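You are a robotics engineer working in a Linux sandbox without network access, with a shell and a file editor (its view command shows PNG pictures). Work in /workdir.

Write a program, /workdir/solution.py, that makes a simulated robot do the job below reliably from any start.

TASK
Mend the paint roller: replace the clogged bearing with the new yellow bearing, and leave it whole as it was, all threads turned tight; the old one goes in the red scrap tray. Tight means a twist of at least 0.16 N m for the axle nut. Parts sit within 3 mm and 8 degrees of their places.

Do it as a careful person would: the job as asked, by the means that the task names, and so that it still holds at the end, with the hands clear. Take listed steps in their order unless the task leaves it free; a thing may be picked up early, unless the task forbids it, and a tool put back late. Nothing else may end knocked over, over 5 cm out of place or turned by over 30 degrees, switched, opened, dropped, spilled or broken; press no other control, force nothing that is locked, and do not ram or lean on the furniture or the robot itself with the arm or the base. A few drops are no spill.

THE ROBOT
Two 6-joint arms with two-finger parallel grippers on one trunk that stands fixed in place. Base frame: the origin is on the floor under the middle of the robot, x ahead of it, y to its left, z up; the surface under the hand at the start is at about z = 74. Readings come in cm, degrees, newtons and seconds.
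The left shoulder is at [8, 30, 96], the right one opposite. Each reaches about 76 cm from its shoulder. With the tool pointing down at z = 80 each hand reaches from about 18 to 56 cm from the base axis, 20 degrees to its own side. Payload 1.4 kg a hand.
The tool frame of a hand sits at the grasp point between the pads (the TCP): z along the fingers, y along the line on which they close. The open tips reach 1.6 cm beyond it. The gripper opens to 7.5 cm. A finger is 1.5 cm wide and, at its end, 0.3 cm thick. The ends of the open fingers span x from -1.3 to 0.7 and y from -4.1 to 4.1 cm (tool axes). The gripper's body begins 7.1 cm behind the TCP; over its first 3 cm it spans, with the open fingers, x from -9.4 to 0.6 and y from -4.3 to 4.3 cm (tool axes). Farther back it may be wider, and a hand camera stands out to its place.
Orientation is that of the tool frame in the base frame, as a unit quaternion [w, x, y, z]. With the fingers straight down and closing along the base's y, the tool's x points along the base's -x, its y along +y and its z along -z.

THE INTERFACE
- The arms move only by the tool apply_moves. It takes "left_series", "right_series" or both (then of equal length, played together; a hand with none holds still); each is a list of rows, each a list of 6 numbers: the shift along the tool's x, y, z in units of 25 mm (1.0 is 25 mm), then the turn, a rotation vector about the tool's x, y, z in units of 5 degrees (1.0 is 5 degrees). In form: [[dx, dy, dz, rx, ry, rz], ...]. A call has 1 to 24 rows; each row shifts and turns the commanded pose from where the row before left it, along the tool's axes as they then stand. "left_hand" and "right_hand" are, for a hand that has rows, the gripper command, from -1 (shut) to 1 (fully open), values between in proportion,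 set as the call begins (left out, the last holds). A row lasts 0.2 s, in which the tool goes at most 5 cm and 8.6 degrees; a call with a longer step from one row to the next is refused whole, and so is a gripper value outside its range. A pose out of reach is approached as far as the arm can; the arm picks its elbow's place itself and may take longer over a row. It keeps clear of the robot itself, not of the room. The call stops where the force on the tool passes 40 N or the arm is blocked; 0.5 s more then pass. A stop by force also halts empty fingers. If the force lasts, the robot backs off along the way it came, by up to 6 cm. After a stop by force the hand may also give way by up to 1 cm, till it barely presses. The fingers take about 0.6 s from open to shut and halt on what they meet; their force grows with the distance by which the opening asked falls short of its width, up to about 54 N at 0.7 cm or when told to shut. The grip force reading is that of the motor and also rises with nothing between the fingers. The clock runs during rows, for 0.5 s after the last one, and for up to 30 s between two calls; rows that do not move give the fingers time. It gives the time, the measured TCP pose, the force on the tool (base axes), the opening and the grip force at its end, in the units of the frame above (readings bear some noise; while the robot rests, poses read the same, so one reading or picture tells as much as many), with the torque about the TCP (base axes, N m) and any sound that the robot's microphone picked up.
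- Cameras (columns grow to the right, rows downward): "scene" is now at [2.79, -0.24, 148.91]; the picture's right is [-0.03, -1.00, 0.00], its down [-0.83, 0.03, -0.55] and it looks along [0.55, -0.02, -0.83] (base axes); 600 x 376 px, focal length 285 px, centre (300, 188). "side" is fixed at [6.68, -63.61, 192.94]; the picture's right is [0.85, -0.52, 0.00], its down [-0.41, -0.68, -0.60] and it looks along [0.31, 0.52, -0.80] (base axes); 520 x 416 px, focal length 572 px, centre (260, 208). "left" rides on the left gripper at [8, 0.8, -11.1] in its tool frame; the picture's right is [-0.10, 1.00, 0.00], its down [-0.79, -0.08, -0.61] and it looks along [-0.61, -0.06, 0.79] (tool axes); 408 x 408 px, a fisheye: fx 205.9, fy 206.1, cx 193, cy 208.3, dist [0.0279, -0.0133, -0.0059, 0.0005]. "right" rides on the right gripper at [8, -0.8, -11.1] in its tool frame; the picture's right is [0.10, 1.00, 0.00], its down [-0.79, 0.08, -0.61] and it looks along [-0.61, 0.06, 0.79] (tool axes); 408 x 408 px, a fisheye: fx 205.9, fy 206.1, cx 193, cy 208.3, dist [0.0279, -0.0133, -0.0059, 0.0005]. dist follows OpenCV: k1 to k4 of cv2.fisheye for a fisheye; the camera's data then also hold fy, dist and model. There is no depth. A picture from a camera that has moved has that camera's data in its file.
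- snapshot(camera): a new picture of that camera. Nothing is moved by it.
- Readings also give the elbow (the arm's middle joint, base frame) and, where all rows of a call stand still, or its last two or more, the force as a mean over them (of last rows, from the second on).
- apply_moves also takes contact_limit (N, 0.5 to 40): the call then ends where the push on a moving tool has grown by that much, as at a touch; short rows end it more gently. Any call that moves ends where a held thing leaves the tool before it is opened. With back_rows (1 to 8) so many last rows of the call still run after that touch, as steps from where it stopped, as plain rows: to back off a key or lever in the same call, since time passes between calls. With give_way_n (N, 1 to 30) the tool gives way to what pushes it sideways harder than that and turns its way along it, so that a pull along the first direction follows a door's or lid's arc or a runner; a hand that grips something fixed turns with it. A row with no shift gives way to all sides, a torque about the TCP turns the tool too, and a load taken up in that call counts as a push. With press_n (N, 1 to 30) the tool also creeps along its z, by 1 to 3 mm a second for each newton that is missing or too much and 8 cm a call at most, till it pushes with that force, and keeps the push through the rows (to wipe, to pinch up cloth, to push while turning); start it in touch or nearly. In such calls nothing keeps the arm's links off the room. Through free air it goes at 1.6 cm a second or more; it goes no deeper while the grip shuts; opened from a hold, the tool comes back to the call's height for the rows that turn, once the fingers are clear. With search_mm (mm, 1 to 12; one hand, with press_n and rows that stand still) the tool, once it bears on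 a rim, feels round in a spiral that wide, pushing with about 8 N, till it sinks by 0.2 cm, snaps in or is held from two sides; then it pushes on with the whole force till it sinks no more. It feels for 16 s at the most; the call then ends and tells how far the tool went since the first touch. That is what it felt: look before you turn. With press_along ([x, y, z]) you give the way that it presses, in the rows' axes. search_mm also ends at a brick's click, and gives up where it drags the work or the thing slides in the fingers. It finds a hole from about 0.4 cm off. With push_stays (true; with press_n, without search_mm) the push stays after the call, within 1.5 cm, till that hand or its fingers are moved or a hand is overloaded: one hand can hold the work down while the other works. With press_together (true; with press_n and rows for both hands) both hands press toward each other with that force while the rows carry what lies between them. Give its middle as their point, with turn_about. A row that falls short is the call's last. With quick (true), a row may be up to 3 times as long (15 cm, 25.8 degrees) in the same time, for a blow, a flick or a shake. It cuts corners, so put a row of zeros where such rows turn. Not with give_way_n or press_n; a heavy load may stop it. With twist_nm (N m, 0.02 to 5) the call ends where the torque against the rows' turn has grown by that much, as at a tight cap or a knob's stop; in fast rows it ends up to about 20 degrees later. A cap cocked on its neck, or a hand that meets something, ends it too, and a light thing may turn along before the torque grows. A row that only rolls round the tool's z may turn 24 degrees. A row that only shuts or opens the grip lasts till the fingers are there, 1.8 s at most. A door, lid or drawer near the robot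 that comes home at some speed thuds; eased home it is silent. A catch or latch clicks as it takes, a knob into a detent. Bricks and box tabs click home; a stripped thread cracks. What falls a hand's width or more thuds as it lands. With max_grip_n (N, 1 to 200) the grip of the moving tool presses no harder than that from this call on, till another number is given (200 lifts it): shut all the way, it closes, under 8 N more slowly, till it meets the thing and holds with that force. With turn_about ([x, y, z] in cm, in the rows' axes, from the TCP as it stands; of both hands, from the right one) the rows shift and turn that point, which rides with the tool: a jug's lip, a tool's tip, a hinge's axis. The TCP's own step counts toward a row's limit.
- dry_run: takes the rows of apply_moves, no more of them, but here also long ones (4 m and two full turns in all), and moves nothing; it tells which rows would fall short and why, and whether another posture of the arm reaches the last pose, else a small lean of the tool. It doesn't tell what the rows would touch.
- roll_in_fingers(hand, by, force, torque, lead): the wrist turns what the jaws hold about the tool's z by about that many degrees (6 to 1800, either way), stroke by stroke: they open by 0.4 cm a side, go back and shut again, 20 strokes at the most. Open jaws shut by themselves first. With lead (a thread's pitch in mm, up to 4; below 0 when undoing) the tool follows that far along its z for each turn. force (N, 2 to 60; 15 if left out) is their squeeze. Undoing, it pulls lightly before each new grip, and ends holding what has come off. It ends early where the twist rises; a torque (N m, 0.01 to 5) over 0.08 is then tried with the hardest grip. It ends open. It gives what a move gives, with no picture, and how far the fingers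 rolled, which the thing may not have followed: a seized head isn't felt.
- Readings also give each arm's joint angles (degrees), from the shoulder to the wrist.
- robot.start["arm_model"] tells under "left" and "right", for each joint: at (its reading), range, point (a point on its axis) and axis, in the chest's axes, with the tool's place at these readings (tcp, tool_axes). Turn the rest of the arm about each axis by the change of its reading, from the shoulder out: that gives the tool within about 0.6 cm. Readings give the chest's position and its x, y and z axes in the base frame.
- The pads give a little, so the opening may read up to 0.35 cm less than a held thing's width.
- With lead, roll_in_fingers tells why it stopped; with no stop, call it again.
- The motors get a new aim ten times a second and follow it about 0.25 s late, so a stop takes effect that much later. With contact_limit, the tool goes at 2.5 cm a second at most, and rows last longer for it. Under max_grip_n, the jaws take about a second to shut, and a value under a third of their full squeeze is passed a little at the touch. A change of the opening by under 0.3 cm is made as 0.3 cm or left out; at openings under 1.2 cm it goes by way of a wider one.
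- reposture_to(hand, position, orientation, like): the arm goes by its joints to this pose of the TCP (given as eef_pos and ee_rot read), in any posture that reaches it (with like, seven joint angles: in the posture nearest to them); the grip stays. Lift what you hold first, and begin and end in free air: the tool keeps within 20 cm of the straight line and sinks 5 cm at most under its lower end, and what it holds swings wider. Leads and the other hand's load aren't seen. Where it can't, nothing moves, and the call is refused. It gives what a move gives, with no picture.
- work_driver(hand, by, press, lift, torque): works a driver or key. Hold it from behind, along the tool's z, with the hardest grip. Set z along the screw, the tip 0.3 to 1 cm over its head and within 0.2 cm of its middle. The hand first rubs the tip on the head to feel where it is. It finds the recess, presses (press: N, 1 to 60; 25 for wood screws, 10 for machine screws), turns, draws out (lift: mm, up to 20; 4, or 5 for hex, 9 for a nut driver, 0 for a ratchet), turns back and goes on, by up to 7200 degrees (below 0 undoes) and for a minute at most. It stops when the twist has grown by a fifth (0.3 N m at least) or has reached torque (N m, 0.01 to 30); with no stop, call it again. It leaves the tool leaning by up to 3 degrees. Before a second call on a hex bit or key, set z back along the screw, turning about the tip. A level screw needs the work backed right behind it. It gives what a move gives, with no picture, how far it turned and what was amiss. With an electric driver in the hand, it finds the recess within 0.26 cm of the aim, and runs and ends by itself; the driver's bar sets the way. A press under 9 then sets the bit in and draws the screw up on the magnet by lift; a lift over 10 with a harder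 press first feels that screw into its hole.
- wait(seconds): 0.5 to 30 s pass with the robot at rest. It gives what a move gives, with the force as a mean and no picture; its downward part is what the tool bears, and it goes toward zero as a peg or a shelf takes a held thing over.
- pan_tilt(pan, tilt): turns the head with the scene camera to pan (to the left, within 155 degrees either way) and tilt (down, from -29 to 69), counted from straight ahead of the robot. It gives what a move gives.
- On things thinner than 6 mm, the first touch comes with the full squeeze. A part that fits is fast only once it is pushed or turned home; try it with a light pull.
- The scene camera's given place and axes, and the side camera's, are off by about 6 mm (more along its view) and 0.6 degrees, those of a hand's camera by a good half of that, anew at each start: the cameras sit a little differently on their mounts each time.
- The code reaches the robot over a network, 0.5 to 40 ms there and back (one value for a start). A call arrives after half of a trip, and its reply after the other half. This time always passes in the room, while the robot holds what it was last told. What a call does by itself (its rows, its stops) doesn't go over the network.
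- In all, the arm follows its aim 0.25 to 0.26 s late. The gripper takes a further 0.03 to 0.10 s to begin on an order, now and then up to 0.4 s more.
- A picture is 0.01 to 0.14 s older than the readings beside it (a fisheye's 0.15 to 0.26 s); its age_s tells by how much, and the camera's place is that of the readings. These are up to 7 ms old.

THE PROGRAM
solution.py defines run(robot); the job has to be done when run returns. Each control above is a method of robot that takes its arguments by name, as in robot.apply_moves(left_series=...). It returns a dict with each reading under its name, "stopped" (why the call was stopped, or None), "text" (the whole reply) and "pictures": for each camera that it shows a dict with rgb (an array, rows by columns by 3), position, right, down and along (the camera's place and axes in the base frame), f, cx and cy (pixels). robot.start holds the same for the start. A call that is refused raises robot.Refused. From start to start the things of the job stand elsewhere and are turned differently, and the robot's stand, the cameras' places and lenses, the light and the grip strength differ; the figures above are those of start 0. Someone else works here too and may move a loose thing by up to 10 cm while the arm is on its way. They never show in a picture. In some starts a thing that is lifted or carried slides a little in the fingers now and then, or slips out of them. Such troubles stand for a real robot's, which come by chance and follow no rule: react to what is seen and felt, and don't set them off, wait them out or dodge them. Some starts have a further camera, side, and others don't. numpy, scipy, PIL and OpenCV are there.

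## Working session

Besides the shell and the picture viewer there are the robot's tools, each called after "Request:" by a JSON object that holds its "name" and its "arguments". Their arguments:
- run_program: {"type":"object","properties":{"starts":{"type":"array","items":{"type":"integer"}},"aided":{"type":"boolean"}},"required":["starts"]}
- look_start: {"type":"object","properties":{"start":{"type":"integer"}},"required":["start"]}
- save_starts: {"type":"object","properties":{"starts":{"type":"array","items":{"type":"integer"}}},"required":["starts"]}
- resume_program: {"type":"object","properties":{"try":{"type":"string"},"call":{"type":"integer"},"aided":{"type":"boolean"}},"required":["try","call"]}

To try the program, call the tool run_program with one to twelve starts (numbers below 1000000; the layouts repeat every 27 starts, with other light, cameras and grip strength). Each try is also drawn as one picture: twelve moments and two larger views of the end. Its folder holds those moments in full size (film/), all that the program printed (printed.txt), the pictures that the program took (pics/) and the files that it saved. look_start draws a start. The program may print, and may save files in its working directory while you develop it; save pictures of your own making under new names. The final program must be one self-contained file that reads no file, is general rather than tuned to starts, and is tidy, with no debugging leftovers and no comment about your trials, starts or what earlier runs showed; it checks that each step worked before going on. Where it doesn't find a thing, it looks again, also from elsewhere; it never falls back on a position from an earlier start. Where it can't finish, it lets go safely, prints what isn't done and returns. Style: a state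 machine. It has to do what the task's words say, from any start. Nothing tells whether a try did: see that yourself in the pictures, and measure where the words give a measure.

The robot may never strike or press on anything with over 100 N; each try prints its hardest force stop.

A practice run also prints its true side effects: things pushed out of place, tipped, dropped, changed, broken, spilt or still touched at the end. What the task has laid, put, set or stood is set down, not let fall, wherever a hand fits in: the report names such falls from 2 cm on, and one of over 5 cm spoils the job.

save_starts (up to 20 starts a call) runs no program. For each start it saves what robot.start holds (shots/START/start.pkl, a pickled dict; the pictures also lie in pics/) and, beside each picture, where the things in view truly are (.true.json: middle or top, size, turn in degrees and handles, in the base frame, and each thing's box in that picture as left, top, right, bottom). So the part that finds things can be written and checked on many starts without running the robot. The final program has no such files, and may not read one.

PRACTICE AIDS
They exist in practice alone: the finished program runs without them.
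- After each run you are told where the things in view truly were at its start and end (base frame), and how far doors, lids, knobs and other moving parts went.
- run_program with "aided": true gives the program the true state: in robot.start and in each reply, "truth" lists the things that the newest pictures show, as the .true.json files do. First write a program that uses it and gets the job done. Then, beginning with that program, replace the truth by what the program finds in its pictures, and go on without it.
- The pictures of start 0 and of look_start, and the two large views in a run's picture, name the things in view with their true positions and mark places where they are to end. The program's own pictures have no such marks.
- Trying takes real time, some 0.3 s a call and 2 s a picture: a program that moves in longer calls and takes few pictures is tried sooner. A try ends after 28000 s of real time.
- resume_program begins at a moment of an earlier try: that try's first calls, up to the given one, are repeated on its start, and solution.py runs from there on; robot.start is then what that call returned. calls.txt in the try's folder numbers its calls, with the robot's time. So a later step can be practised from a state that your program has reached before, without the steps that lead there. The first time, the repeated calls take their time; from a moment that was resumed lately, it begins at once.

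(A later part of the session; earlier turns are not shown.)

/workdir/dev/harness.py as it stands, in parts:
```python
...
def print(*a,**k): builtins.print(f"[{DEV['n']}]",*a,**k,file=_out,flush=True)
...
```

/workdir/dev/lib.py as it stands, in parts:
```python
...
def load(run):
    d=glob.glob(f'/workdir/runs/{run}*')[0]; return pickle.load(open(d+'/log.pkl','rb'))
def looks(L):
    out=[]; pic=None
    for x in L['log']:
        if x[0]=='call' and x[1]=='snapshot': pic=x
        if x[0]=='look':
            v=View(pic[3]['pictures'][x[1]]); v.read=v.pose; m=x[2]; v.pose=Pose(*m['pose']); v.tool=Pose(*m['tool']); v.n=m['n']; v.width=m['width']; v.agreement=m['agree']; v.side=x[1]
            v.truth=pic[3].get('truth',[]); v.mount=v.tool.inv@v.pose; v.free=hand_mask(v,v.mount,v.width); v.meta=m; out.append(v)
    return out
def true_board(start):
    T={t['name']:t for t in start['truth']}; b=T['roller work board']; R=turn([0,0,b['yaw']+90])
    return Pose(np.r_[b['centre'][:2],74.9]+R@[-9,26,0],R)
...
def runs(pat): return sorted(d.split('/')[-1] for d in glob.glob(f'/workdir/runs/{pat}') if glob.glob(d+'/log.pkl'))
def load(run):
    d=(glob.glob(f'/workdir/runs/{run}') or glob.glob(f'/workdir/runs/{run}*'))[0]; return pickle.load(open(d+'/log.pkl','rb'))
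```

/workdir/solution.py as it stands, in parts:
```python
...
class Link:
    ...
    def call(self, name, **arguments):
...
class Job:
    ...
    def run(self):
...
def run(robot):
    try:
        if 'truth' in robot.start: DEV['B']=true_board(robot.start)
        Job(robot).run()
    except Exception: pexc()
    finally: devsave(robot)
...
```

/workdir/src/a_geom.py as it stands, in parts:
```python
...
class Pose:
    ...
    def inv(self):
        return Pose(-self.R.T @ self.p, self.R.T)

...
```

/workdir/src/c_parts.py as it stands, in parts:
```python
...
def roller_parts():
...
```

```bash
cd /workdir && cat dev/harness.py dev/lib.py dev/build.sh dev/summ.sh dev/shape.py dev/joints.py
```

```text
# ---- dev harness
import pickle, time, traceback, builtins, functools
np.set_printoptions(precision=2, suppress=True, linewidth=220)
LOG=[]; DEV={'truth':[],'B':None,'n':0,'depth':0}
_out=open('out.txt','w')
def print(*a,**k): builtins.print(f"[{DEV['n']}]",*a,**k,file=_out,flush=True)
def pexc(): print(traceback.format_exc())
_call=Link.call
def _logged(self,name,**k):
    r=_call(self,name,**k); DEV['n']+=1; LOG.append(('call',name,k,r))
    if name=='snapshot': DEV['truth']=r.get('truth',[])
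    if r.get('stopped'): print('STOPPED',r['stopped'])
    for l in r.get('text','').split('\n'):
        if 'sound' in l.lower() or 'heard' in l.lower(): print('SOUND',l)
    return r
Link.call=_logged
_look=Arm.take_view
def _look2(self,*a,**k):
    v=_look(self,*a,**k)
    parts={p.name:(p.pose.p.copy(),p.pose.R.copy()) for p in self.bench.parts if p.pose is not None}
    LOG.append(('look',self.side,dict(pose=(v.pose.p,v.pose.R),tool=(v.tool.p,v.tool.R),agree=v.agreement,width=self.width,state=self.state.copy(),n=DEV['n'],parts=parts,held=self.held and self.held.name),None))
    if v.agreement<0.6: print('   low board agreement',round(v.agreement,2))
    return v
Arm.take_view=_look2
NAMES={'nut':'axle nut','end bearing':'black end','sleeve':'sleeve','core':'core','clogged bearing':'clogged','new bearing':'new yellow'}
def true_of(part):
    for t in DEV['truth']:
        if NAMES[part.name] in t['name'] and 'centre' in t: return DEV['B'].inv(t['centre']),t['tilt'],t['foot_top_z'][0]-74.9
_fit=Part.fit
def _fit2(self,view,guess,*a,**k):
    r=_fit(self,view,guess,*a,**k); t=true_of(self) if DEV['B'] else None
    c=r[0]((0,0,self.height/2))
    print('     fit',self.name,r[0].p,'tilt %.1f'%angle_between(r[0].R[:,2],UP),'moved',r[0].p-guess.p,'agree %.2f col %.2f'%r[1:3],*(('| err',c-t[0],'tilt',t[1],'foot %.1f'%t[2]) if t else ()))
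    return r
Part.fit=_fit2
def trace(cls,*names):
    for name in names:
        def wrap(f,name=name):
            @functools.wraps(f)
            def g(self,*a,**k):
                print(' '*DEV['depth']+name,*[x.name if isinstance(x,Part) else x.p if isinstance(x,Pose) else x.side if isinstance(x,Arm) else x for x in a])
                DEV['depth']+=1
                try: return f(self,*a,**k)
                finally: DEV['depth']-=1
            return g
        if hasattr(cls,name): setattr(cls,name,wrap(getattr(cls,name)))
def after(cls,*names):
    for name in names:
        def wrap(f,name=name):
            def g(self,*a,**k):
                r=f(self,*a,**k); show(self if isinstance(self,Arm) else self.hand,'    after '+name); return r
            return g
        if hasattr(cls,name): setattr(cls,name,wrap(getattr(cls,name)))
def true_board(start):
    T={t['name']:t for t in start['truth']}; b=T['roller work board']; R=turn([0,0,b['yaw']+90])
    return Pose(np.r_[b['centre'][:2],74.9]+R@[-9,26,0],R)
def show(a,tag=''):
    p=a.pose@a.grip if a.held else a.pose; print(tag,'part' if a.held else 'tcp',p.p,'lag',(a.command-a.read_joints()).round(1),'F',a.reading('wrist_force'),'T',a.reading('ft_torque'),'w',a.width,a.reading('finger_force'))
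def devsave(robot): pickle.dump({'start':robot.start,'log':LOG},open('log.pkl','wb'))
trace(Job,'survey','search','recover','fetch','locate_tray','unscrew','take_off','lift_off','put_on','slip_over','screw_on','tighten','scrap','finish')
trace(Hand,'calibrate','park','approach','set_down','let_go','align','travel')
after(Hand,'shut_on','carry','tap'); after(Job,'turn_wrist','nut_is_free')
_settle=Arm.settle
def _settle2(self,pose,*a,**k):
    n=DEV['n']; e0=(self.pose@(a[2] if len(a)>2 else Pose())).step_to(pose); e=_settle(self,pose,*a,**k); print('      settle',DEV['n']-n,'calls',e0[:3],'->',e[:3],'%.1f deg'%np.linalg.norm(e[3:])); return e
Arm.settle=_settle2
_ft=find_tray
def find_tray(*a):
    r=_ft(*a); t=[t for t in DEV['truth'] if t['name']=='red scrap tray']
    print('   tray',r and (r.p,turn_of(r.R)[2].round(1)),t and DEV['B'].inv(t[0]['centre'])); return r
_cal=Hand.calibrate
def _cal2(self,*a):
    _cal(self,*a); print('   state',self.state[:6],'mount',self.given_mounts[0].step_to(self.true_mount))
Hand.calibrate=_cal2
def truth_line(self):
    for p in self.bench.parts:
        t=true_of(p)
        if t: print('   TRUE',p.name,t[0],'tilt',t[1],'foot %.1f'%t[2],'| believed',p.pose and p.pose.p)
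_rec=Job.recover
def _rec2(self):
    if DEV['B']: self.link.view('scene'); truth_line(self)
    return _rec(self)
Job.recover=_rec2
def run(robot):
    try:
        if 'truth' in robot.start: DEV['B']=true_board(robot.start)
        Job(robot).run()
    except Exception: pexc()
    finally: devsave(robot)
import sys,pickle,glob,json
for f in sorted(glob.glob('/workdir/src/*.py')): exec(open(f).read())
from PIL import Image, ImageDraw
np.set_printoptions(precision=2, suppress=True, linewidth=220)
def load(run):
    d=glob.glob(f'/workdir/runs/{run}*')[0]; return pickle.load(open(d+'/log.pkl','rb'))
def looks(L):
    out=[]; pic=None
    for x in L['log']:
        if x[0]=='call' and x[1]=='snapshot': pic=x
        if x[0]=='look':
            v=View(pic[3]['pictures'][x[1]]); v.read=v.pose; m=x[2]; v.pose=Pose(*m['pose']); v.tool=Pose(*m['tool']); v.n=m['n']; v.width=m['width']; v.agreement=m['agree']; v.side=x[1]
            v.truth=pic[3].get('truth',[]); v.mount=v.tool.inv@v.pose; v.free=hand_mask(v,v.mount,v.width); v.meta=m; out.append(v)
    return out
def true_board(start):
    T={t['name']:t for t in start['truth']}; b=T['roller work board']; R=turn([0,0,b['yaw']+90])
    return Pose(np.r_[b['centre'][:2],74.9]+R@[-9,26,0],R)
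def rect(v,origin,ex,ey,half=3.2,res=.02,grid=.5):
    t=np.arange(-half,half+1e-6,res); P=np.array(origin,float)+t[None,:,None]*np.array(ex)+t[::-1,None,None]*np.array(ey)
    px=v.project(P).astype(np.float32); im=cv2.remap(v.rgb,px[...,0],px[...,1],cv2.INTER_CUBIC).clip(0,255).astype(np.uint8)
    n=len(t)
    if grid:
        for g in np.arange(-int(half/grid),int(half/grid)+1)*grid:
            k=int(round((g+half)/res)); w=3 if abs(g-round(g))>.01 else 6
            im[n//2-w:n//2+w,k]=(0,255,0); im[k,n//2-w:n//2+w]=(0,255,0)
    return im
def plan(v,c,**k): return rect(v,c,(1,0,0),(0,1,0),**k)
def elev(v,c,**k):
    d=np.array(c)-v.pose.p; d[2]=0; d=unit(d); return rect(v,c,np.cross(d,UP),UP,**k)
def tile(ims,cols,path='/tmp/m.png',labels=None):
    h=max(i.shape[0] for i in ims); w=max(i.shape[1] for i in ims); W=np.zeros((h*((len(ims)+cols-1)//cols),w*min(cols,len(ims)),3),np.uint8)
    for k,i in enumerate(ims):
        i=np.ascontiguousarray(i).clip(0,255).astype(np.uint8)
        if labels: cv2.putText(i,str(labels[k]),(3,12),0,.4,(0,255,0))
        W[(k//cols)*h:(k//cols)*h+i.shape[0],(k%cols)*w:(k%cols)*w+i.shape[1]]=i
    Image.fromarray(W).save(path)
NAMES={'nut':'axle nut','end bearing':'black end','sleeve':'sleeve','core':'core','clogged bearing':'clogged','new bearing':'new yellow'}
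def truths(v,B,parts):
    """true poses (upright approximations; tilt reported) of parts in a view"""
    out={}
    for p in parts:
        for t in v.truth:
            if NAMES[p.name] in t['name'] and 'centre' in t: out[p.name]=(Pose(B.inv(t['centre'])-p.height/2*UP),t['tilt'])
    return out
def runs(pat): return sorted(d.split('/')[-1] for d in glob.glob(f'/workdir/runs/{pat}') if glob.glob(d+'/log.pkl'))
def load(run):
    d=(glob.glob(f'/workdir/runs/{run}') or glob.glob(f'/workdir/runs/{run}*'))[0]; return pickle.load(open(d+'/log.pkl','rb'))
#!/bin/bash
cd /workdir; cat src/*.py dev/harness.py "$@" > solution.py; python3 -m py_compile solution.py
#!/bin/bash
cd /workdir; for d in runs/$1*; do echo "== $d: $(grep -c 'after tap' $d/out.txt) taps, $(grep -c 'low board' $d/out.txt) low; $(grep -o '^\[[0-9]*\] \(unscrew\|take_off\|put_on\|screw_on\|tighten\|scrap\|finish\|search\)' $d/out.txt | sed 's/\[//; s/\] \(..\).*/\1/' | tr '\n' ' ')"; grep "STOP\|SOUND\|Trouble\|Error" $d/out.txt | grep -v "stopped in row.*twist" | cut -c1-150 | head -${2:-8}; done
exec(open('/workdir/dev/lib.py').read())
P=roller_parts(); PN={p.name:p for p in P}
def cases(pats,name,near=22,every=1):
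    out=[]
    for r in sum((runs(a) for a in pats),[]):
        L=load(r); B=true_board(L['start']); c=[]
        for v in looks(L)[4:]:
            T=truths(v,B,P)
            if name not in T or T[name][1]>3 or name not in v.meta['parts'] or v.agreement<.5: continue
            g=Pose(*v.meta['parts'][name]); t=T[name][0]; p=PN[name]
            if np.linalg.norm(g.p-t.p)>.6 or np.linalg.norm(t(p.pinch*UP)-v.tool(PAD))>5: continue
            solids=frame_solids(Pose(np.r_[v.meta['state'][27:29],0]))+[s for o in P if o is not p and o.name in v.meta['parts'] for s in o.solids(Pose(*v.meta['parts'][o.name]))]
            pts=p.edges(g.inv(v.pose.p))[0]
            if v.sees(g(pts),solids).mean()<.45: continue
            c.append((r,v,g,t,solids))
        out+=c[::every]
    return out
def score(p,C,spread=(.25,.25,.15,.5,.5)):
    E=[]
    for r,v,g,t,solids in C:
        pose,a,c=p.fit(v,g,spread,solids); e=pose(p.height/2*UP)-t(p.height/2*UP); d=t.p-v.pose.p; d[2]=0; d=unit(d)
        E.append((e@d,e@np.cross(UP,d),e[2],a,c))
    E=np.array(E); return f'n {len(E)} mean away/side/z {E[:,:3].mean(0)} sd {E[:,:3].std(0)} agree {E[:,3].mean():.3f} min {E[:,3].min():.2f} col {E[:,4].mean():.2f} min {E[:,4].min():.2f}'
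exec(open('/workdir/dev/lib.py').read())
L=load(sys.argv[1]); a,b=int(sys.argv[2]),int(sys.argv[3]); h=sys.argv[4]
class R: pass
r=R(); r.start=L['start']; link=Link(r); A=Arm(link,h); sent=A.sent; n=0; q=A.command
for x in L['log']:
    if x[0]!='call': continue
    n+=1; _,name,k,rep=x; before=A.read_joints() if n>=a else None
    if 'left_eef_pos' in rep: link.reply=rep
    rows=[]
    for row in k.get(h+'_series') or []: sent=sent@Pose(np.array(row[:3])*2.5,turn(np.array(row[3:])*5)); rows.append(sent)
    if rep.get('stopped') and rows: sent=A.read_pose()
    if a<=n<=b and rows:
        now=A.read_joints(); c=[A.kinematics.solve(p,now)[0] for p in rows]
        print(n,len(rows),rep['clock'],'peak',(c[-2] if len(c)>1 else c[-1])-before,'end',c[-1]-before,'moved',now-before,rep[h+'_wrist_force'])
    if n>b: break
```

```bash
cd /workdir && ls runs/023_start1/ && for s in 1 4 6; do echo "=== $s"; awk '/take_off/{c++} c==2' runs/023_start$s/out.txt | cut -c1-200 | head -42; done
```

```text
calls.txt
film
film.png
log.pkl
out.txt
pics
printed.txt
solution.py
=== 1
[226] take_off
[226]  approach sleeve None
[227]   travel [-0.52  0.09 18.27]
[232]      fit sleeve [-0.03  0.02  3.51] tilt 0.4 moved [-0.03  0.02  0.01] agree 0.93 col 1.00 | err [-0.06  0.02  0.06] tilt 0 foot 3.5
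[236]      fit sleeve [0.08 0.01 3.41] tilt 0.4 moved [ 0.12 -0.01 -0.09] agree 0.84 col 0.84 | err [ 0.05  0.01 -0.04] tilt 0 foot 3.5
[238]       settle 1 calls [ 0.27 -0.1   0.15] -> [ 0.1  -0.02  0.04] 0.5 deg
[240]     after shut_on tcp [-0.54  0.08 11.17] lag [-0.1  0.1  0.  -0.2  0.1 -0. ] F [-1.4, 0.7, 0.9] T [0.0, -0.01, -0.02] w 5.44 17.5
[242]      fit sleeve [0.1  0.03 3.43] tilt 0.5 moved [ 0.01  0.02 -0.07] agree 0.77 col 0.88 | err [ 0.05  0.04 -0.03] tilt 0 foot 3.5
[242] lift_off
[243]     after carry part [-0.18 -0.09  4.62] lag [ 0.1 -1.1 -0.9  0.9  0.4  0.1] F [-0.2, 1.0, -2.8] T [-0.06, -0.06, -0.05] w 5.44 18.0
[243]  align [-0.01  0.01  5.  ] 0.15 2
[249]       settle 6 calls [0.16 0.09 0.38] -> [ 0.05 -0.03  0.08] 0.4 deg
[251]      fit sleeve [0.02 0.24 4.9 ] tilt 1.0 moved [ 0.06 -0.01  0.  ] agree 0.77 col 0.90 | err [ 0.04  0.   -0.05] tilt 1 foot 4.9
[258]       settle 7 calls [-0.01 -0.17  0.09] -> [0.02 0.05 0.03] 0.9 deg
[260]      fit sleeve [-0.03 -0.02  4.91] tilt 1.0 moved [ 0.02 -0.01 -0.01] agree 0.80 col 0.91 | err [-0.01 -0.   -0.04] tilt 0 foot 5.0
[261]     after carry part [-0.21  0.16  7.1 ] lag [ 0.  -1.1 -0.7  0.6  0.3 -0.2] F [-0.7, -0.3, -3.1] T [-0.06, -0.09, -0.03] w 5.44 17.5
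[261]  align [-0.01  0.01  7.5 ] 0.15 2
[268]       settle 7 calls [ 0.2  -0.16  0.4 ] -> [ 0.08 -0.06  0.12] 0.4 deg
[270]      fit sleeve [-0.12  0.1   7.37] tilt 0.4 moved [-0.02  0.    0.01] agree 0.74 col 0.90 | err [-0.06 -0.   -0.08] tilt 1 foot 7.4
[271]     after carry part [-0.32  0.12 10.  ] lag [ 0.1 -1.  -1.2  0.7 -0.3 -0.4] F [0.3, -0.5, -3.9] T [0.05, -0.09, 0.11] w 5.44 17.4
[271]  align [-0.01  0.01 10.5 ] 0.15 2
[280]       settle 9 calls [ 0.31 -0.11  0.5 ] -> [0.1  0.05 0.08] 0.4 deg
[282]      fit sleeve [-0.15 -0.01 10.39] tilt 0.2 moved [ 0.    0.   -0.01] agree 0.75 col 0.89 | err [-0.06  0.01 -0.06] tilt 1 foot 10.4
[283]     after carry part [-0.35  0.01 16.17] lag [ 0.  -0.6 -1.2  0.6  0.5  0.4] F [-0.3, -0.1, -2.1] T [0.01, -0.05, -0.06] w 5.44 17.6
[285]      fit sleeve [-0.38  0.05 16.2 ] tilt 0.9 moved [ 0.01 -0.   -0.01] agree 0.74 col 0.86 | err [-0.11  0.04 -0.05] tilt 2 foot 16.1
[285]  set_down [ -4. -31.   0.]
[285]   travel [ -4.35 -30.61  10.22]
[290]      fit sleeve [ -4.17 -30.17   1.2 ] tilt 0.9 moved [ 0.03 -0.04  0.  ] agree 0.71 col 0.88 | err [-0.    0.17  0.05] tilt 3 foot 1.0
[291]     after carry part [ -4.1  -30.87   0.58] lag [ 0.2  0.7 -0.4 -0.1 -0.6  0.2] F [-4.5, 4.3, -0.2] T [0.02, -0.08, -0.02] w 5.44 17.1
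[291]       settle 0 calls [ 0.1  -0.13  0.02] -> [ 0.1  -0.13  0.02] 0.5 deg
[292]     after carry part [ -4.03 -30.9    0.08] lag [ 0.1  1.2  0.5 -1.1 -0.6 -0.4] F [-0.9, 1.9, 2.6] T [0.09, 0.1, 0.04] w 5.44 17.1
[294]      fit sleeve [ -3.88 -30.85   0.1 ] tilt 0.4 moved [ 0.03 -0.04 -0.01] agree 0.72 col 0.74 | err [-0.01  0.04 -0.05] tilt 3 foot 0.0
[294]   let_go [ -3.88 -30.85   0.  ]
[298]      fit sleeve [ -4.02 -30.7    0.01] tilt 0.3 moved [-0.14  0.15  0.01] agree 0.93 col 0.97 | err [0.07 0.02 0.06] tilt 0 foot 0.0
=== 4
[234] take_off
[234]  approach sleeve None
[235]   travel [-0.53  0.08 18.27]
[240]      fit sleeve [-0.07 -0.01  3.49] tilt 0.3 moved [-0.07 -0.01 -0.01] agree 0.98 col 1.00 | err [-0.1  -0.    0.04] tilt 0 foot 3.5
[244]      fit sleeve [ 0.06 -0.02  3.39] tilt 0.3 moved [ 0.13 -0.01 -0.11] agree 0.83 col 0.81 | err [ 0.03 -0.02 -0.06] tilt 0 foot 3.5
[247]       settle 2 calls [ 0.26 -0.08  0.13] -> [ 0.05  0.02 -0.01] 0.2 deg
[249]     after shut_on tcp [-0.57 -0.08 11.25] lag [-0.2  0.1 -0.1  0.1 -0.1 -0.1] F [5.1, -1.0, 0.1] T [-0.02, 0.05, -0.05] w 5.47 16.5
[251]      fit sleeve [0.06 0.   3.43] tilt 0.4 moved [ 0.    0.02 -0.07] agree 0.75 col 0.80 | err [ 0.03  0.   -0.02] tilt 0 foot 3.5
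[251] lift_off
[252]     after carry part [-0.23  0.    4.62] lag [ 0.2 -1.1 -0.9  0.7  0.   0.3] F [-4.3, -0.2, -3.7] T [0.0, -0.14, 0.01] w 5.47 15.4
[252]  align [-0.03 -0.02  5.  ] 0.15 2
[264]       settle 12 calls [ 0.21 -0.02  0.38] -> [0.25 0.03 0.17] 0.7 deg
[266]      fit sleeve [-0.19  0.05  4.84] tilt 0.9 moved [ 0.08 -0.01 -0.03] agree 0.82 col 0.84 | err [ 0.04  0.01 -0.11] tilt 1 foot 4.9
[278]       settle 12 calls [ 0.17 -0.05  0.18] -> [0.19 0.02 0.09] 1.3 deg
[280]      fit sleeve [-0.16 -0.04  4.96] tilt 1.5 moved [ 0.03 -0.01  0.01] agree 0.74 col 0.85 | err [ 0.04 -0.01 -0.1 ] tilt 1 foot 5.0
[281]     after carry part [-0.37 -0.07  7.25] lag [-0.4 -0.9 -0.7  0.1 -0.5 -0.1] F [-4.5, 0.3, -3.7] T [0.01, -0.05, -0.04] w 5.47 16.3
[281]  align [-0.03 -0.02  7.5 ] 0.15 2
[293]       settle 12 calls [0.34 0.05 0.25] -> [ 0.36 -0.18  0.12] 1.1 deg
[295]      fit sleeve [-0.47  0.1   7.4 ] tilt 1.2 moved [-0.04  0.01  0.03] agree 0.72 col 0.91 | err [-0.04 -0.   -0.06] tilt 2 foot 7.3
[307]       settle 12 calls [ 0.43 -0.1   0.11] -> [ 0.39 -0.05  0.21] 0.5 deg
[309]      fit sleeve [-0.47  0.01  7.27] tilt 0.7 moved [-0.01  0.01  0.01] agree 0.74 col 0.89 | err [-0.09  0.06 -0.08] tilt 1 foot 7.2
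[310]     after carry part [-0.33  0.01 10.01] lag [-0.2 -1.1 -1.1  0.6 -0.3 -0.2] F [-2.2, 0.2, -3.5] T [-0.01, -0.12, 0.02] w 5.47 16.3
[310]  align [-0.03 -0.02 10.5 ] 0.15 2
[322]       settle 12 calls [ 0.31 -0.03  0.49] -> [0.28 0.   0.1 ] 0.3 deg
[324]      fit sleeve [-0.29 -0.06 10.36] tilt 0.4 moved [ 0.01  0.   -0.02] agree 0.77 col 0.88 | err [-0.1   0.01 -0.09] tilt 1 foot 10.4
[336]       settle 12 calls [0.27 0.01 0.14] -> [ 0.6  -0.01  0.45] 1.2 deg
[338]      fit sleeve [-0.78  0.11 10.05] tilt 1.3 moved [0.   0.   0.01] agree 0.77 col 0.88 | err [-0.12  0.01 -0.1 ] tilt 2 foot 10.0
[339]     after carry part [-0.42 -0.04 16.68] lag [-0.4  0.2 -0.5 -0.3 -0.5 -0.2] F [-2.8, 0.0, -3.0] T [0.01, 0.0, 0.05] w 5.47 16.1
[341]      fit sleeve [-0.46 -0.2  16.7 ] tilt 0.5 moved [ 0.01 -0.    0.02] agree 0.72 col 0.91 | err [-0.12  0.08 -0.05] tilt 2 foot 16.6
[341]  set_down [ -4. -33.   0.]
[341]   travel [ -4.24 -32.66  10.26]
[346]      fit sleeve [ -4.45 -32.24   1.71] tilt 2.4 moved [-0.01 -0.02 -0.02] agree 0.73 col 0.91 | err [ 0.09  0.01 -0.04] tilt 3 foot 1.6
[347]     after carry part [ -4.48 -32.67   0.37] lag [ 0.3 -0.6  0.4 -1.2 -0.   0.5] F [8.0, -8.8, 0.8] T [0.25, 0.02, -0.03] w 5.47 16.2
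[351]       settle 4 calls [ 0.48 -0.33  0.23] -> [ 0.24 -0.03  0.12] 0.8 deg
[352]     after carry part [ -4.1  -33.16  -0.02] lag [ 0.1  0.7  0.9 -0.8  0.4 -0. ] F [2.5, -2.2, 3.1] T [0.04, 0.14, 0.01] w 5.47 16.1
[354]      fit sleeve [ -3.9  -33.05  -0.  ] tilt 0.3 moved [-0.   -0.01  0.02] agree 0.73 col 0.90 | err [ 0.09 -0.03 -0.05] tilt 1 foot 0.0
[354]   let_go [ -3.9  -33.05   0.  ]
[358]      fit sleeve [ -4.   -32.92  -0.04] tilt 0.4 moved [-0.11  0.13 -0.04] agree 0.96 col 0.99 | err [0.08 0.01 0.01] tilt 0 foot 0.0
=== 6
[196] take_off
[196]  approach sleeve None
[197]   travel [-0.53  0.04 18.27]
[201]      fit sleeve [-0.08  0.02  3.48] tilt 0.3 moved [-0.08  0.02 -0.02] agree 0.94 col 1.00 | err [-0.11  0.02  0.03] tilt 0 foot 3.5
[205]      fit sleeve [0.06 0.01 3.4 ] tilt 0.4 moved [ 0.14 -0.01 -0.1 ] agree 0.81 col 0.87 | err [ 0.03  0.   -0.05] tilt 0 foot 3.5
[206]       settle 0 calls [ 0.03 -0.05 -0.15] -> [ 0.03 -0.05 -0.15] 0.5 deg
[208]     after shut_on tcp [-0.51  0.12 11.33] lag [ 0.2  0.5  0.5 -0.6 -0.   0.2] F [-0.2, -1.0, 2.3] T [0.02, 0.09, -0.02] w 5.54 15.8
[210]      fit sleeve [0.03 0.14 3.54] tilt 0.2 moved [-0.03  0.14  0.04] agree 0.72 col 0.77 | err [0.04 0.04 0.09] tilt 0 foot 3.5
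[210] lift_off
[211]     after carry part [-0.21 -0.01  5.02] lag [ 0.1 -0.4 -0.6  0.3  0.3  0.3] F [3.1, 1.4, -1.1] T [0.01, 0.03, 0.04] w 5.54 15.9
[211]  align [-0.03  0.01  5.  ] 0.15 2
[223]       settle 12 calls [ 0.18  0.02 -0.02] -> [ 0.14  0.02 -0.01] 0.2 deg
[225]      fit sleeve [-0.11 -0.    4.85] tilt 1.2 moved [ 0.1  -0.01 -0.12] agree 0.69 col 0.88 | err [ 0.09  0.   -0.1 ] tilt 0 foot 4.9
[225]      fit sleeve [-0.05 -0.01  4.82] tilt 1.4 moved [ 0.16 -0.02 -0.14] agree 0.70 col 0.89 | err [ 0.13 -0.   -0.13] tilt 0 foot 4.9
[226]     after carry part [-0.55 -0.    7.46] lag [-0.  -0.3 -0.7 -0.3  0.  -0. ] F [1.5, -0.2, -2.1] T [-0.03, 0.05, 0.02] w 5.54 16.0
[226]  align [-0.03  0.01  7.5 ] 0.15 2
[238]       settle 12 calls [0.52 0.01 0.04] -> [0.22 0.07 0.03] 0.3 deg
[240]      fit sleeve [-0.22 -0.02  7.43] tilt 0.4 moved [ 0.06 -0.   -0.03] agree 0.77 col 0.87 | err [ 0.07  0.05 -0.12] tilt 1 foot 7.5
[252]       settle 12 calls [0.19 0.03 0.08] -> [0.55 0.01 0.13] 0.5 deg
[254]      fit sleeve [-0.62 -0.1   7.37] tilt 0.3 moved [-0.01  0.01  0.01] agree 0.77 col 0.88 | err [-0.    0.08 -0.08] tilt 2 foot 7.4
[255]     after carry part [-0.43 -0.19 10.17] lag [-0.4 -0.8 -1.   0.4 -0.2 -0.1] F [-1.4, 1.2, -3.3] T [-0.05, -0.12, -0.04] w 5.54 16.5
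[255]  align [-0.03  0.01 10.5 ] 0.15 2
[261]       settle 6 calls [0.4  0.2  0.33] -> [0.12 0.02 0.07] 0.3 deg
[263]      fit sleeve [-0.26  0.02 10.46] tilt 0.3 moved [0.01 0.   0.  ] agree 0.78 col 0.87 | err [ 0.04 -0.01 -0.09] tilt 1 foot 10.5
[275]       settle 12 calls [0.2  0.02 0.04] -> [0.29 0.07 0.07] 0.5 deg
[277]      fit sleeve [-0.5   0.   10.36] tilt 0.7 moved [ 0.02  0.   -0.02] agree 0.80 col 0.86 | err [ 0.04  0.06 -0.09] tilt 2 foot 10.4
[278]     after carry part [-0.51 -0.   16.59] lag [-0.1  0.2 -0.8 -0.  -0.1 -0. ] F [-1.9, -0.4, -1.4] T [0.0, -0.03, 0.03] w 5.54 16.0
[280]      fit sleeve [-0.51 -0.15 16.68] tilt 0.4 moved [-0.   -0.    0.02] agree 0.73 col 0.94 | err [-0.07  0.07 -0.07] tilt 2 foot 16.7
[280]  set_down [  7. -28.   0.]
[280]   travel [  6.64 -27.71  10.43]
[285]      fit sleeve [  6.7  -27.34   1.68] tilt 2.0 moved [-0.04  0.03  0.04] agree 0.78 col 0.82 | err [-0.01  0.11  0.03] tilt 3 foot 1.5
[286]     after carry part [  6.94 -28.07   0.57] lag [ 0.2  0.5  0.1  0.  -0.3  0.2] F [-3.3, 3.4, 0.9] T [0.03, -0.12, 0.05] w 5.54 16.0
[286]       settle 0 calls [0.06 0.07 0.03] -> [0.06 0.07 0.03] 0.2 deg
[287]     after carry part [  6.91 -28.08   0.02] lag [ 0.1  0.9  0.5 -0.8  0.  -0.6] F [1.4, -1.3, 4.7] T [0.06, 0.12, 0.03] w 5.54 16.1
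[289]      fit sleeve [  6.95 -28.07   0.03] tilt 0.2 moved [-0.    0.   -0.03] agree 0.71 col 0.74 | err [ 0.04  0.05 -0.02] tilt 1 foot 0.0
[289]   let_go [  6.95 -28.07   0.  ]
[293]      fit sleeve [  6.88 -27.93   0.01] tilt 0.2 moved [-0.06  0.14  0.01] agree 0.92 col 0.97 | err [-0.02  0.19  0.06] tilt 0 foot 0.0
```

```bash
cd /workdir && cat > dev/core_track.py <<'EOF'
exec(open('/workdir/dev/lib.py').read())
P=roller_parts()
for r in runs(sys.argv[1]):
    L=load(r); B=true_board(L['start']); print('==',r)
    last=None
    for v in looks(L):
        if v.meta['held']!='sleeve' and last!='sleeve': last=v.meta['held']; continue
        last=v.meta['held']
        s=''
        for t in v.truth:
            for k in ('sleeve','core','clogged'):
                if k in t['name'] and 'centre' in t: s+=f" {k} {B.inv(t['centre'])} t{t['tilt']} y{t.get('yaw')}"
        print(v.n,s)
        if last!='sleeve': break
EOF
python3 dev/core_track.py '023*' | cut -c1-170
```

```text
== 023_start1
251  core [-0.1  0.1  8.5] t0 y-90.0 sleeve [-0.1  0.2  9.9] t1 y-90.0 clogged [-0.1  0.   3.8] t0 y-90.0
260  core [0.  0.  8.5] t0 y-90.0 sleeve [-0.1  0.   9.9] t0 y-90.0 clogged [0.  0.  3.8] t0 y-90.0
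270  core [-0.1  0.1 10.8] t2 y-90.0 sleeve [-0.1  0.1 12.4] t1 y-90.0 clogged [-0.1  0.   3.8] t0 y-90.0
282  core [-0.1  0.  13.8] t1 y-90.0 sleeve [-0.1  0.  15.4] t1 y-90.0 clogged [-0.1  0.   3.8] t0 y-90.0
285  core [-0.3  0.  19.6] t1 y-90.0 sleeve [-0.2  0.  21.2] t2 y-90.0 clogged [-0.1  0.   3.8] t0 y-90.0
290  sleeve [ -4.2 -30.4   6.1] t3 y-124.0 clogged [-0.1  0.   3.8] t0 y-90.0
294  core [ -3.9 -30.9   5. ] t1 y-125.0 sleeve [ -3.9 -30.9   5.1] t3 y-125.0 clogged [-0.1  0.   3.8] t0 y-90.0
298  core [ -3.9 -30.8   5. ] t0 y-125.0 sleeve [ -4.1 -30.7   4.9] t0 y-125.0 clogged [-0.1  0.   3.8] t0 y-90.0
== 023_start11
275  core [-0.1  0.1  8.5] t0 y-97.0 sleeve [-0.2  0.1  9.9] t0 y-99.0 clogged [0.  0.1 3.8] t0 y-96.0
283  core [-0.1  0.1  8.5] t0 y-99.0 sleeve [-0.2  0.1 12.4] t0 y-99.0 clogged [0.  0.1 3.8] t0 y-97.0
290  core [ 0.  -0.1  8.5] t0 y-100.0 sleeve [-0.2  0.  15.7] t0 y-100.0 clogged [0.  0.  3.8] t0 y-99.0
293  core [ 0.  -0.1  8.5] t0 y-100.0 sleeve [-0.2  0.3 21.6] t1 y-99.0 clogged [0.  0.1 3.8] t0 y-98.0
297  sleeve [  1.9 -26.6   7.4] t2 y-131.0 clogged [0.  0.1 3.8] t0 y-98.0
301  sleeve [  1.9 -26.8   5. ] t1 y-131.0 clogged [0.  0.1 3.8] t0 y-98.0
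305  sleeve [  1.8 -26.7   4.9] t0 y-131.0 clogged [0.  0.1 3.8] t0 y-98.0
== 023_start13
304  core [-0.12 -0.61  8.5 ] t0 y-143.0 sleeve [-0.19 -0.69 10.  ] t1 y-143.0 clogged [-0.05 -0.69  3.8 ] t0 y-155.0
307  core [-0.12 -0.61  8.5 ] t0 y-143.0 sleeve [-0.26 -0.47 10.  ] t1 y-143.0 clogged [-0.05 -0.69  3.8 ] t0 y-155.0
317  core [-0.19 -0.54  8.5 ] t0 y-142.0 sleeve [-0.26 -0.47 12.5 ] t1 y-143.0 clogged [-0.05 -0.69  3.8 ] t0 y-155.0
332  core [-0.05 -0.54  9.7 ] t1 y-144.0 sleeve [-0.26 -0.61 15.4 ] t1 y-143.0 clogged [-0.05 -0.54  3.8 ] t0 y-156.0
340  core [ 0.09 -0.26  9.8 ] t1 y-143.0 sleeve [-0.12 -0.33 15.5 ] t1 y-143.0 clogged [-0.05 -0.54  3.8 ] t0 y-156.0
343  core [-0.12 -0.47 15.7 ] t1 y-143.0 sleeve [-0.33 -0.54 21.4 ] t0 y-143.0 clogged [-0.05 -0.54  3.8 ] t0 y-156.0
348  core [  7.09 -23.1    1.7 ] t90 y157.0 sleeve [  7.23 -26.64   8.7 ] t9 y172.0 clogged [ 0.02 -0.61  3.8 ] t0 y-156.0
365  core [  9.21 -22.39   1.8 ] t91 y159.0 sleeve [ 10.06 -25.22   8.5 ] t9 y168.0 clogged [ 0.02 -0.61  3.8 ] t0 y-156.0
369  core [  9.85 -22.04   1.7 ] t90 y155.0 sleeve [  5.39 -30.6    2.7 ] t90 y86.0 clogged [ 0.02 -0.61  3.8 ] t0 y-156.0
== 023_start14
239  core [-0.1  0.1  8.5] t0 y-90.0 sleeve [-0.2  0.1  9.9] t0 y-90.0 clogged [-0.1  0.   3.8] t0 y-89.0
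246  core [ 0.  -0.1  8.5] t0 y-90.0 sleeve [-0.1 -0.1 12.4] t1 y-90.0 clogged [ 0.  -0.1  3.8] t0 y-91.0
261  core [-0.1  0.   8.5] t0 y-90.0 sleeve [-0.2  0.1 15.4] t1 y-90.0 clogged [0.  0.  3.8] t0 y-89.0
265  core [-0.1  0.   8.5] t0 y-90.0 sleeve [-0.2 -0.1 15.4] t1 y-90.0 clogged [0.  0.  3.8] t0 y-89.0
268  core [-0.1  0.2 14.5] t2 y-89.0 sleeve [-0.1  0.1 21.5] t2 y-90.0 clogged [-0.1  0.   3.8] t0 y-88.0
272  sleeve [ -4.2 -33.7   6.9] t3 y-126.0 clogged [-0.1  0.   3.8] t0 y-88.0
277  sleeve [ -4.1 -34.2   5. ] t1 y-127.0 clogged [-0.1  0.   3.8] t0 y-88.0
281  sleeve [ -4.2 -34.1   4.9] t0 y-127.0 clogged [-0.1  0.   3.8] t0 y-88.0
== 023_start15
226  core [-0.1  0.   8.5] t0 y-90.0 sleeve [-0.2  0.   9.9] t0 y-90.0 clogged [-0.1  0.   3.8] t0 y-89.0
229  core [-0.1  0.   8.5] t0 y-90.0 sleeve [-0.2  0.  12.3] t1 y-90.0 clogged [-0.1  0.   3.8] t0 y-88.0
233  core [-0.1  0.   8.5] t0 y-89.0 sleeve [-0.1  0.1 15.5] t1 y-90.0 clogged [0.  0.  3.8] t0 y-89.0
236  core [0.  0.  8.5] t0 y-90.0 sleeve [-0.2  0.1 21.5] t1 y-90.0 clogged [0.  0.  3.8] t0 y-89.0
241  sleeve [ -4.5 -30.6   6.6] t2 y-129.0 clogged [0.  0.  3.8] t0 y-89.0
245  sleeve [ -4.2 -31.    5. ] t1 y-128.0 clogged [0.  0.  3.8] t0 y-89.0
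249  sleeve [ -4.2 -30.9   4.9] t0 y-128.0 clogged [0.  0.  3.8] t0 y-89.0
== 023_start3
235  core [-0.1 -0.1  8.5] t0 y-89.0 sleeve [ 0.  -0.1  9.9] t0 y-90.0 clogged [-0.1 -0.1  3.8] t0 y-89.0
239  core [-0.2 -0.1  8.5] t0 y-89.0 sleeve [-0.1 -0.2 12.6] t1 y-89.0 clogged [-0.1 -0.1  3.8] t0 y-89.0
244  core [-0.1 -0.1  8.5] t0 y-89.0 sleeve [-0.1  0.  15.7] t0 y-89.0 clogged [-0.1 -0.1  3.8] t0 y-89.0
247  core [0.1 0.  8.5] t0 y-89.0 sleeve [-0.4 -0.1 21.5] t1 y-89.0 clogged [ 0.  -0.1  3.8] t0 y-89.0
252  sleeve [ -3.3 -32.7   7.2] t1 y-122.0 clogged [ 0.  -0.1  3.8] t0 y-89.0
257  sleeve [ -3.1 -33.    5. ] t1 y-122.0 clogged [ 0.  -0.1  3.8] t0 y-89.0
261  sleeve [ -3.2 -32.9   4.9] t0 y-122.0 clogged [ 0.  -0.1  3.8] t0 y-89.0
== 023_start4
266  sleeve [-0.3  0.   9.9] t1 y-90.0 clogged [-0.1  0.   3.8] t0 y-90.0
280  core [-0.2 -0.1  8.5] t1 y-90.0 sleeve [-0.3 -0.1 10. ] t1 y-90.0 clogged [-0.1  0.   3.8] t0 y-89.0
295  core [-0.4  0.  10.1] t2 y-90.0 sleeve [-0.4  0.  12.4] t2 y-90.0 clogged [-0.1  0.   3.8] t0 y-89.0
309  core [-0.4  0.   9.9] t2 y-90.0 sleeve [-0.4 -0.1 12.3] t1 y-90.0 clogged [-0.1  0.   3.8] t0 y-89.0
324  core [-0.2 -0.1 13. ] t2 y-90.0 sleeve [-0.2 -0.1 15.4] t1 y-90.0 clogged [-0.1  0.   3.8] t0 y-89.0
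338  core [-0.7  0.1 12.7] t2 y-89.0 sleeve [-0.6  0.  15.1] t2 y-90.0 clogged [-0.1  0.   3.8] t0 y-89.0
341  core [-0.3 -0.3 19.3] t1 y-90.0 sleeve [-0.3 -0.3 21.7] t2 y-90.0 clogged [-0.1  0.   3.8] t0 y-89.0
346  core [ -4.4 -32.3   5. ] t1 y-127.0 sleeve [ -4.4 -32.4   6.7] t3 y-127.0 clogged [-0.1  0.   3.8] t0 y-89.0
354  core [ -4.1 -32.9   5. ] t0 y-127.0 sleeve [ -4. -33.   5.] t1 y-127.0 clogged [-0.1  0.   3.8] t0 y-89.0
358  core [ -4.1 -32.8   5. ] t0 y-127.0 sleeve [ -4.1 -32.9   4.9] t0 y-127.0 clogged [-0.1  0.   3.8] t0 y-89.0
== 023_start5
229  core [-0.1  0.   8.5] t0 y-89.0 sleeve [-0.1  0.  10. ] t1 y-89.0 clogged [-0.1 -0.1  3.8] t0 y-89.0
234  core [-0.1  0.   8.5] t0 y-89.0 sleeve [-0.1 -0.2 12.5] t2 y-89.0 clogged [ 0.  -0.1  3.8] t0 y-89.0
249  core [-0.3  0.  11.2] t2 y-89.0 sleeve [-0.3  0.  15.5] t1 y-89.0 clogged [-0.1 -0.1  3.8] t0 y-90.0
255  core [ 0.   0.1 11.3] t3 y-89.0 sleeve [-0.1  0.  15.5] t1 y-89.0 clogged [-0.1 -0.1  3.8] t0 y-90.0
258  core [-0.2  0.1 17.3] t2 y-89.0 sleeve [-0.1  0.  21.6] t2 y-89.0 clogged [-0.1 -0.1  3.8] t0 y-90.0
263  sleeve [ -0.5 -25.8   7.1] t2 y-121.0 clogged [-0.1 -0.1  3.8] t0 y-90.0
267  sleeve [ -0.2 -26.    5. ] t1 y-121.0 clogged [-0.1 -0.1  3.8] t0 y-90.0
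271  sleeve [ -0.3 -26.    4.9] t0 y-121.0 clogged [-0.1 -0.1  3.8] t0 y-90.0
== 023_start6
225  core [-0.1  0.   8.5] t0 y-90.0 sleeve [-0.3  0.   9.9] t0 y-90.0 clogged [0.  0.  3.8] t0 y-88.0
240  core [-0.3 -0.1 11. ] t2 y-90.0 sleeve [-0.3 -0.1 12.5] t1 y-90.0 clogged [-0.1  0.   3.8] t0 y-88.0
254  core [-0.6 -0.1 10.9] t1 y-90.0 sleeve [-0.6 -0.2 12.4] t2 y-90.0 clogged [-0.1  0.   3.8] t0 y-88.0
263  core [-0.3  0.  14. ] t1 y-89.0 sleeve [-0.3  0.  15.5] t1 y-89.0 clogged [-0.1  0.   3.8] t0 y-88.0
277  core [-0.5  0.  13.9] t1 y-89.0 sleeve [-0.5 -0.1 15.4] t2 y-89.0 clogged [-0.1  0.   3.8] t0 y-88.0
280  core [-0.4 -0.2 20.2] t1 y-90.0 sleeve [-0.4 -0.2 21.7] t2 y-90.0 clogged [-0.1  0.   3.8] t0 y-88.0
285  core [  6.7 -27.5   5.1] t2 y-123.0 sleeve [  6.8 -27.6   6.6] t3 y-123.0
289  core [  7.  -28.1   5. ] t0 y-123.0 sleeve [  6.9 -28.1   5. ] t1 y-123.0
293  core [  7.  -28.1   5. ] t0 y-123.0 sleeve [  6.9 -28.1   4.9] t0 y-123.0
== 023_start7
236  core [-0.1 -0.1  8.5] t0 y-90.0 sleeve [-0.2  0.   9.7] t0 y-90.0 clogged [-0.1 -0.1  3.8] t0 y-90.0
240  core [-0.1 -0.1  8.5] t0 y-90.0 sleeve [-0.2 -0.2 12.4] t1 y-90.0 clogged [-0.1 -0.1  3.8] t0 y-90.0
246  core [-0.1 -0.1  8.5] t0 y-89.0 sleeve [-0.2  0.1 12.5] t1 y-90.0 clogged [-0.1 -0.1  3.8] t0 y-90.0
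250  core [ 0.  -0.1  8.5] t0 y-89.0 sleeve [-0.1  0.  15.6] t1 y-90.0 clogged [-0.1 -0.1  3.8] t0 y-91.0
253  core [ 0.  -0.1  8.5] t0 y-90.0 sleeve [-0.2  0.  21.2] t1 y-90.0 clogged [-0.1 -0.1  3.8] t0 y-91.0
258  sleeve [ -4.3 -31.7   6.7] t2 y-125.0 clogged [-0.1 -0.1  3.8] t0 y-91.0
262  sleeve [ -4.1 -32.1   5. ] t1 y-126.0 clogged [-0.1 -0.1  3.8] t0 y-91.0
266  sleeve [ -4.1 -32.1   4.9] t0 y-126.0 clogged [-0.1 -0.1  3.8] t0 y-91.0
== 023_start8
221  core [-0.1  0.1  8.5] t0 y-90.0 sleeve [-0.1  0.1 10. ] t0 y-90.0 clogged [0.  0.  3.8] t0 y-90.0
224  core [-0.1  0.1  8.5] t0 y-90.0 sleeve [-0.1  0.1 12.4] t1 y-90.0 clogged [0.  0.  3.8] t0 y-90.0
239  core [-0.3  0.   8.6] t2 y-90.0 sleeve [-0.3 -0.1 15.3] t2 y-90.0 clogged [0.  0.  3.8] t0 y-88.0
253  core [-0.1  0.   8.6] t3 y-90.0 sleeve [-0.3 -0.1 15.4] t1 y-90.0 clogged [0.1 0.1 3.8] t0 y-83.0
256  core [-0.1  0.  14.7] t3 y-90.0 sleeve [-0.2 -0.1 21.5] t2 y-90.0 clogged [0.  0.  3.8] t0 y-87.0
261  core [ -2.2 -34.    5.3] t20 y-131.0 sleeve [ -0.9 -35.9  11.9] t18 y-129.0 clogged [0.1 0.  3.8] t0 y-89.0
279  core [ -9.6 -26.6   2.8] t65 y-134.0 sleeve [ -5.6 -31.4   5.8] t63 y-127.0 clogged [0.1 0.  3.8] t0 y-89.0
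283  core [-10.  -27.5   2.2] t83 y-133.0 sleeve [ -5.2 -33.    2.7] t90 y-139.0 clogged [0.1 0.  3.8] t0 y-89.0
== 023_start9
224  core [-0.2  0.   8.5] t0 y-90.0 sleeve [-0.2  0.  10.1] t0 y-90.0 clogged [-0.1  0.   3.8] t0 y-90.0
228  core [-0.1  0.   8.5] t0 y-90.0 sleeve [-0.3  0.  12.7] t0 y-90.0 clogged [-0.1 -0.1  3.8] t0 y-90.0
233  core [-0.1  0.   8.5] t0 y-90.0 sleeve [-0.3  0.  15.5] t1 y-90.0 clogged [-0.1 -0.1  3.8] t0 y-90.0
236  core [-0.1  0.   8.5] t0 y-90.0 sleeve [-0.2  0.1 21.6] t1 y-90.0 clogged [-0.1 -0.1  3.8] t0 y-91.0
241  sleeve [  0.6 -26.8   7.3] t2 y-123.0 clogged [-0.1 -0.1  3.8] t0 y-91.0
245  sleeve [  0.7 -27.    5. ] t1 y-124.0 clogged [-0.1 -0.1  3.8] t0 y-91.0
249  sleeve [  0.6 -27.    4.9] t0 y-124.0 clogged [-0.1 -0.1  3.8] t0 y-91.0
```

```bash
cd /workdir && cat > dev/freeze.py <<'EOF'

# ---- dev: freeze / thaw of the job's state
import pickle, io, types
def freeze(job, G):
    class P(pickle.Pickler):
        def persistent_id(self, o):
            if o is job.link.robot: return ('robot',)
            if isinstance(o,(type,types.FunctionType)) and G.get(getattr(o,'__name__',''),None) is o and getattr(o,'__module__','')==G['Job'].__module__: return ('g',o.__name__)
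    f=io.BytesIO(); reply=job.link.reply
    job.link.reply={k:v for k,v in reply.items() if k not in('pictures','truth')}
    P(f,3).dump(job); job.link.reply=reply; return f.getvalue()
def thaw(data, robot, G):
    class U(pickle.Unpickler):
        def persistent_load(self, p): return robot if p[0]=='robot' else G[p[1]]
    return U(io.BytesIO(data)).load()
EOF
cat > dev/replay.py <<'EOF'
# replay.py RUN call [call..] : replays a run's own program on its logged replies, freezes the job just before call+1
import sys,pickle,os
exec(open('/workdir/dev/freeze.py').read())
d='/workdir/runs/'+sys.argv[1]; want=sorted(map(int,sys.argv[2:])); L=pickle.load(open(d+'/log.pkl','rb')); calls=[x for x in L['log'] if x[0]=='call']
os.makedirs('/tmp/rp',exist_ok=True); os.chdir('/tmp/rp'); os.makedirs('/workdir/frozen',exist_ok=True)
G={'__name__':'sol'}; exec(open(d+'/solution.py').read(),G)
class Done(BaseException): pass
class R:
    start=L['start']; n=0
    class Refused(Exception): pass
    def __getattr__(s,name):
        def f(**k):
            x=calls[s.n]; assert x[1]==name,(s.n,name,x[1]); s.n+=1; return x[3]
        return f
r=R(); G['DEV']['B']=G['true_board'](r.start); job=G['Job'](r)
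def hook(cls,name):
    f=getattr(cls,name)
    def g(self,*a,**k):
        if r.n in want:
            pickle.dump({'job':freeze(job,G),'start':{k:v for k,v in r.start.items()},'n':r.n},open(f'/workdir/frozen/{sys.argv[1]}_{r.n}.pkl','wb')); print('frozen',r.n,'before',name); want.remove(r.n)
            if not want: raise Done
        return f(self,*a,**k)
    setattr(cls,name,g)
for n in('take_off','lift_off','put_on','screw_on','tighten','scrap','unscrew'): hook(G['Job'],n)
for n in('set_down','align','approach'): hook(G['Hand'],n)
try: job.run()
except Done: pass
EOF
time python3 dev/replay.py 023_start1 226 242 285; sed -n '224,228p;240,244p' runs/023_start1/calls.txt | cut -c1-120
```

```text
frozen 226 before take_off
frozen 242 before lift_off
frozen 285 before set_down
224 383.4 s apply_moves
225 384.5 s wait
226 384.5 s snapshot
227 385.9 s apply_moves
228 391.4 s apply_moves
240 412.8 s apply_moves
241 413.9 s wait
242 413.9 s snapshot
243 415.5 s apply_moves
244 416.8 s apply_moves
real	0m9.143s
user	0m9.024s
sys	0m0.212s
```

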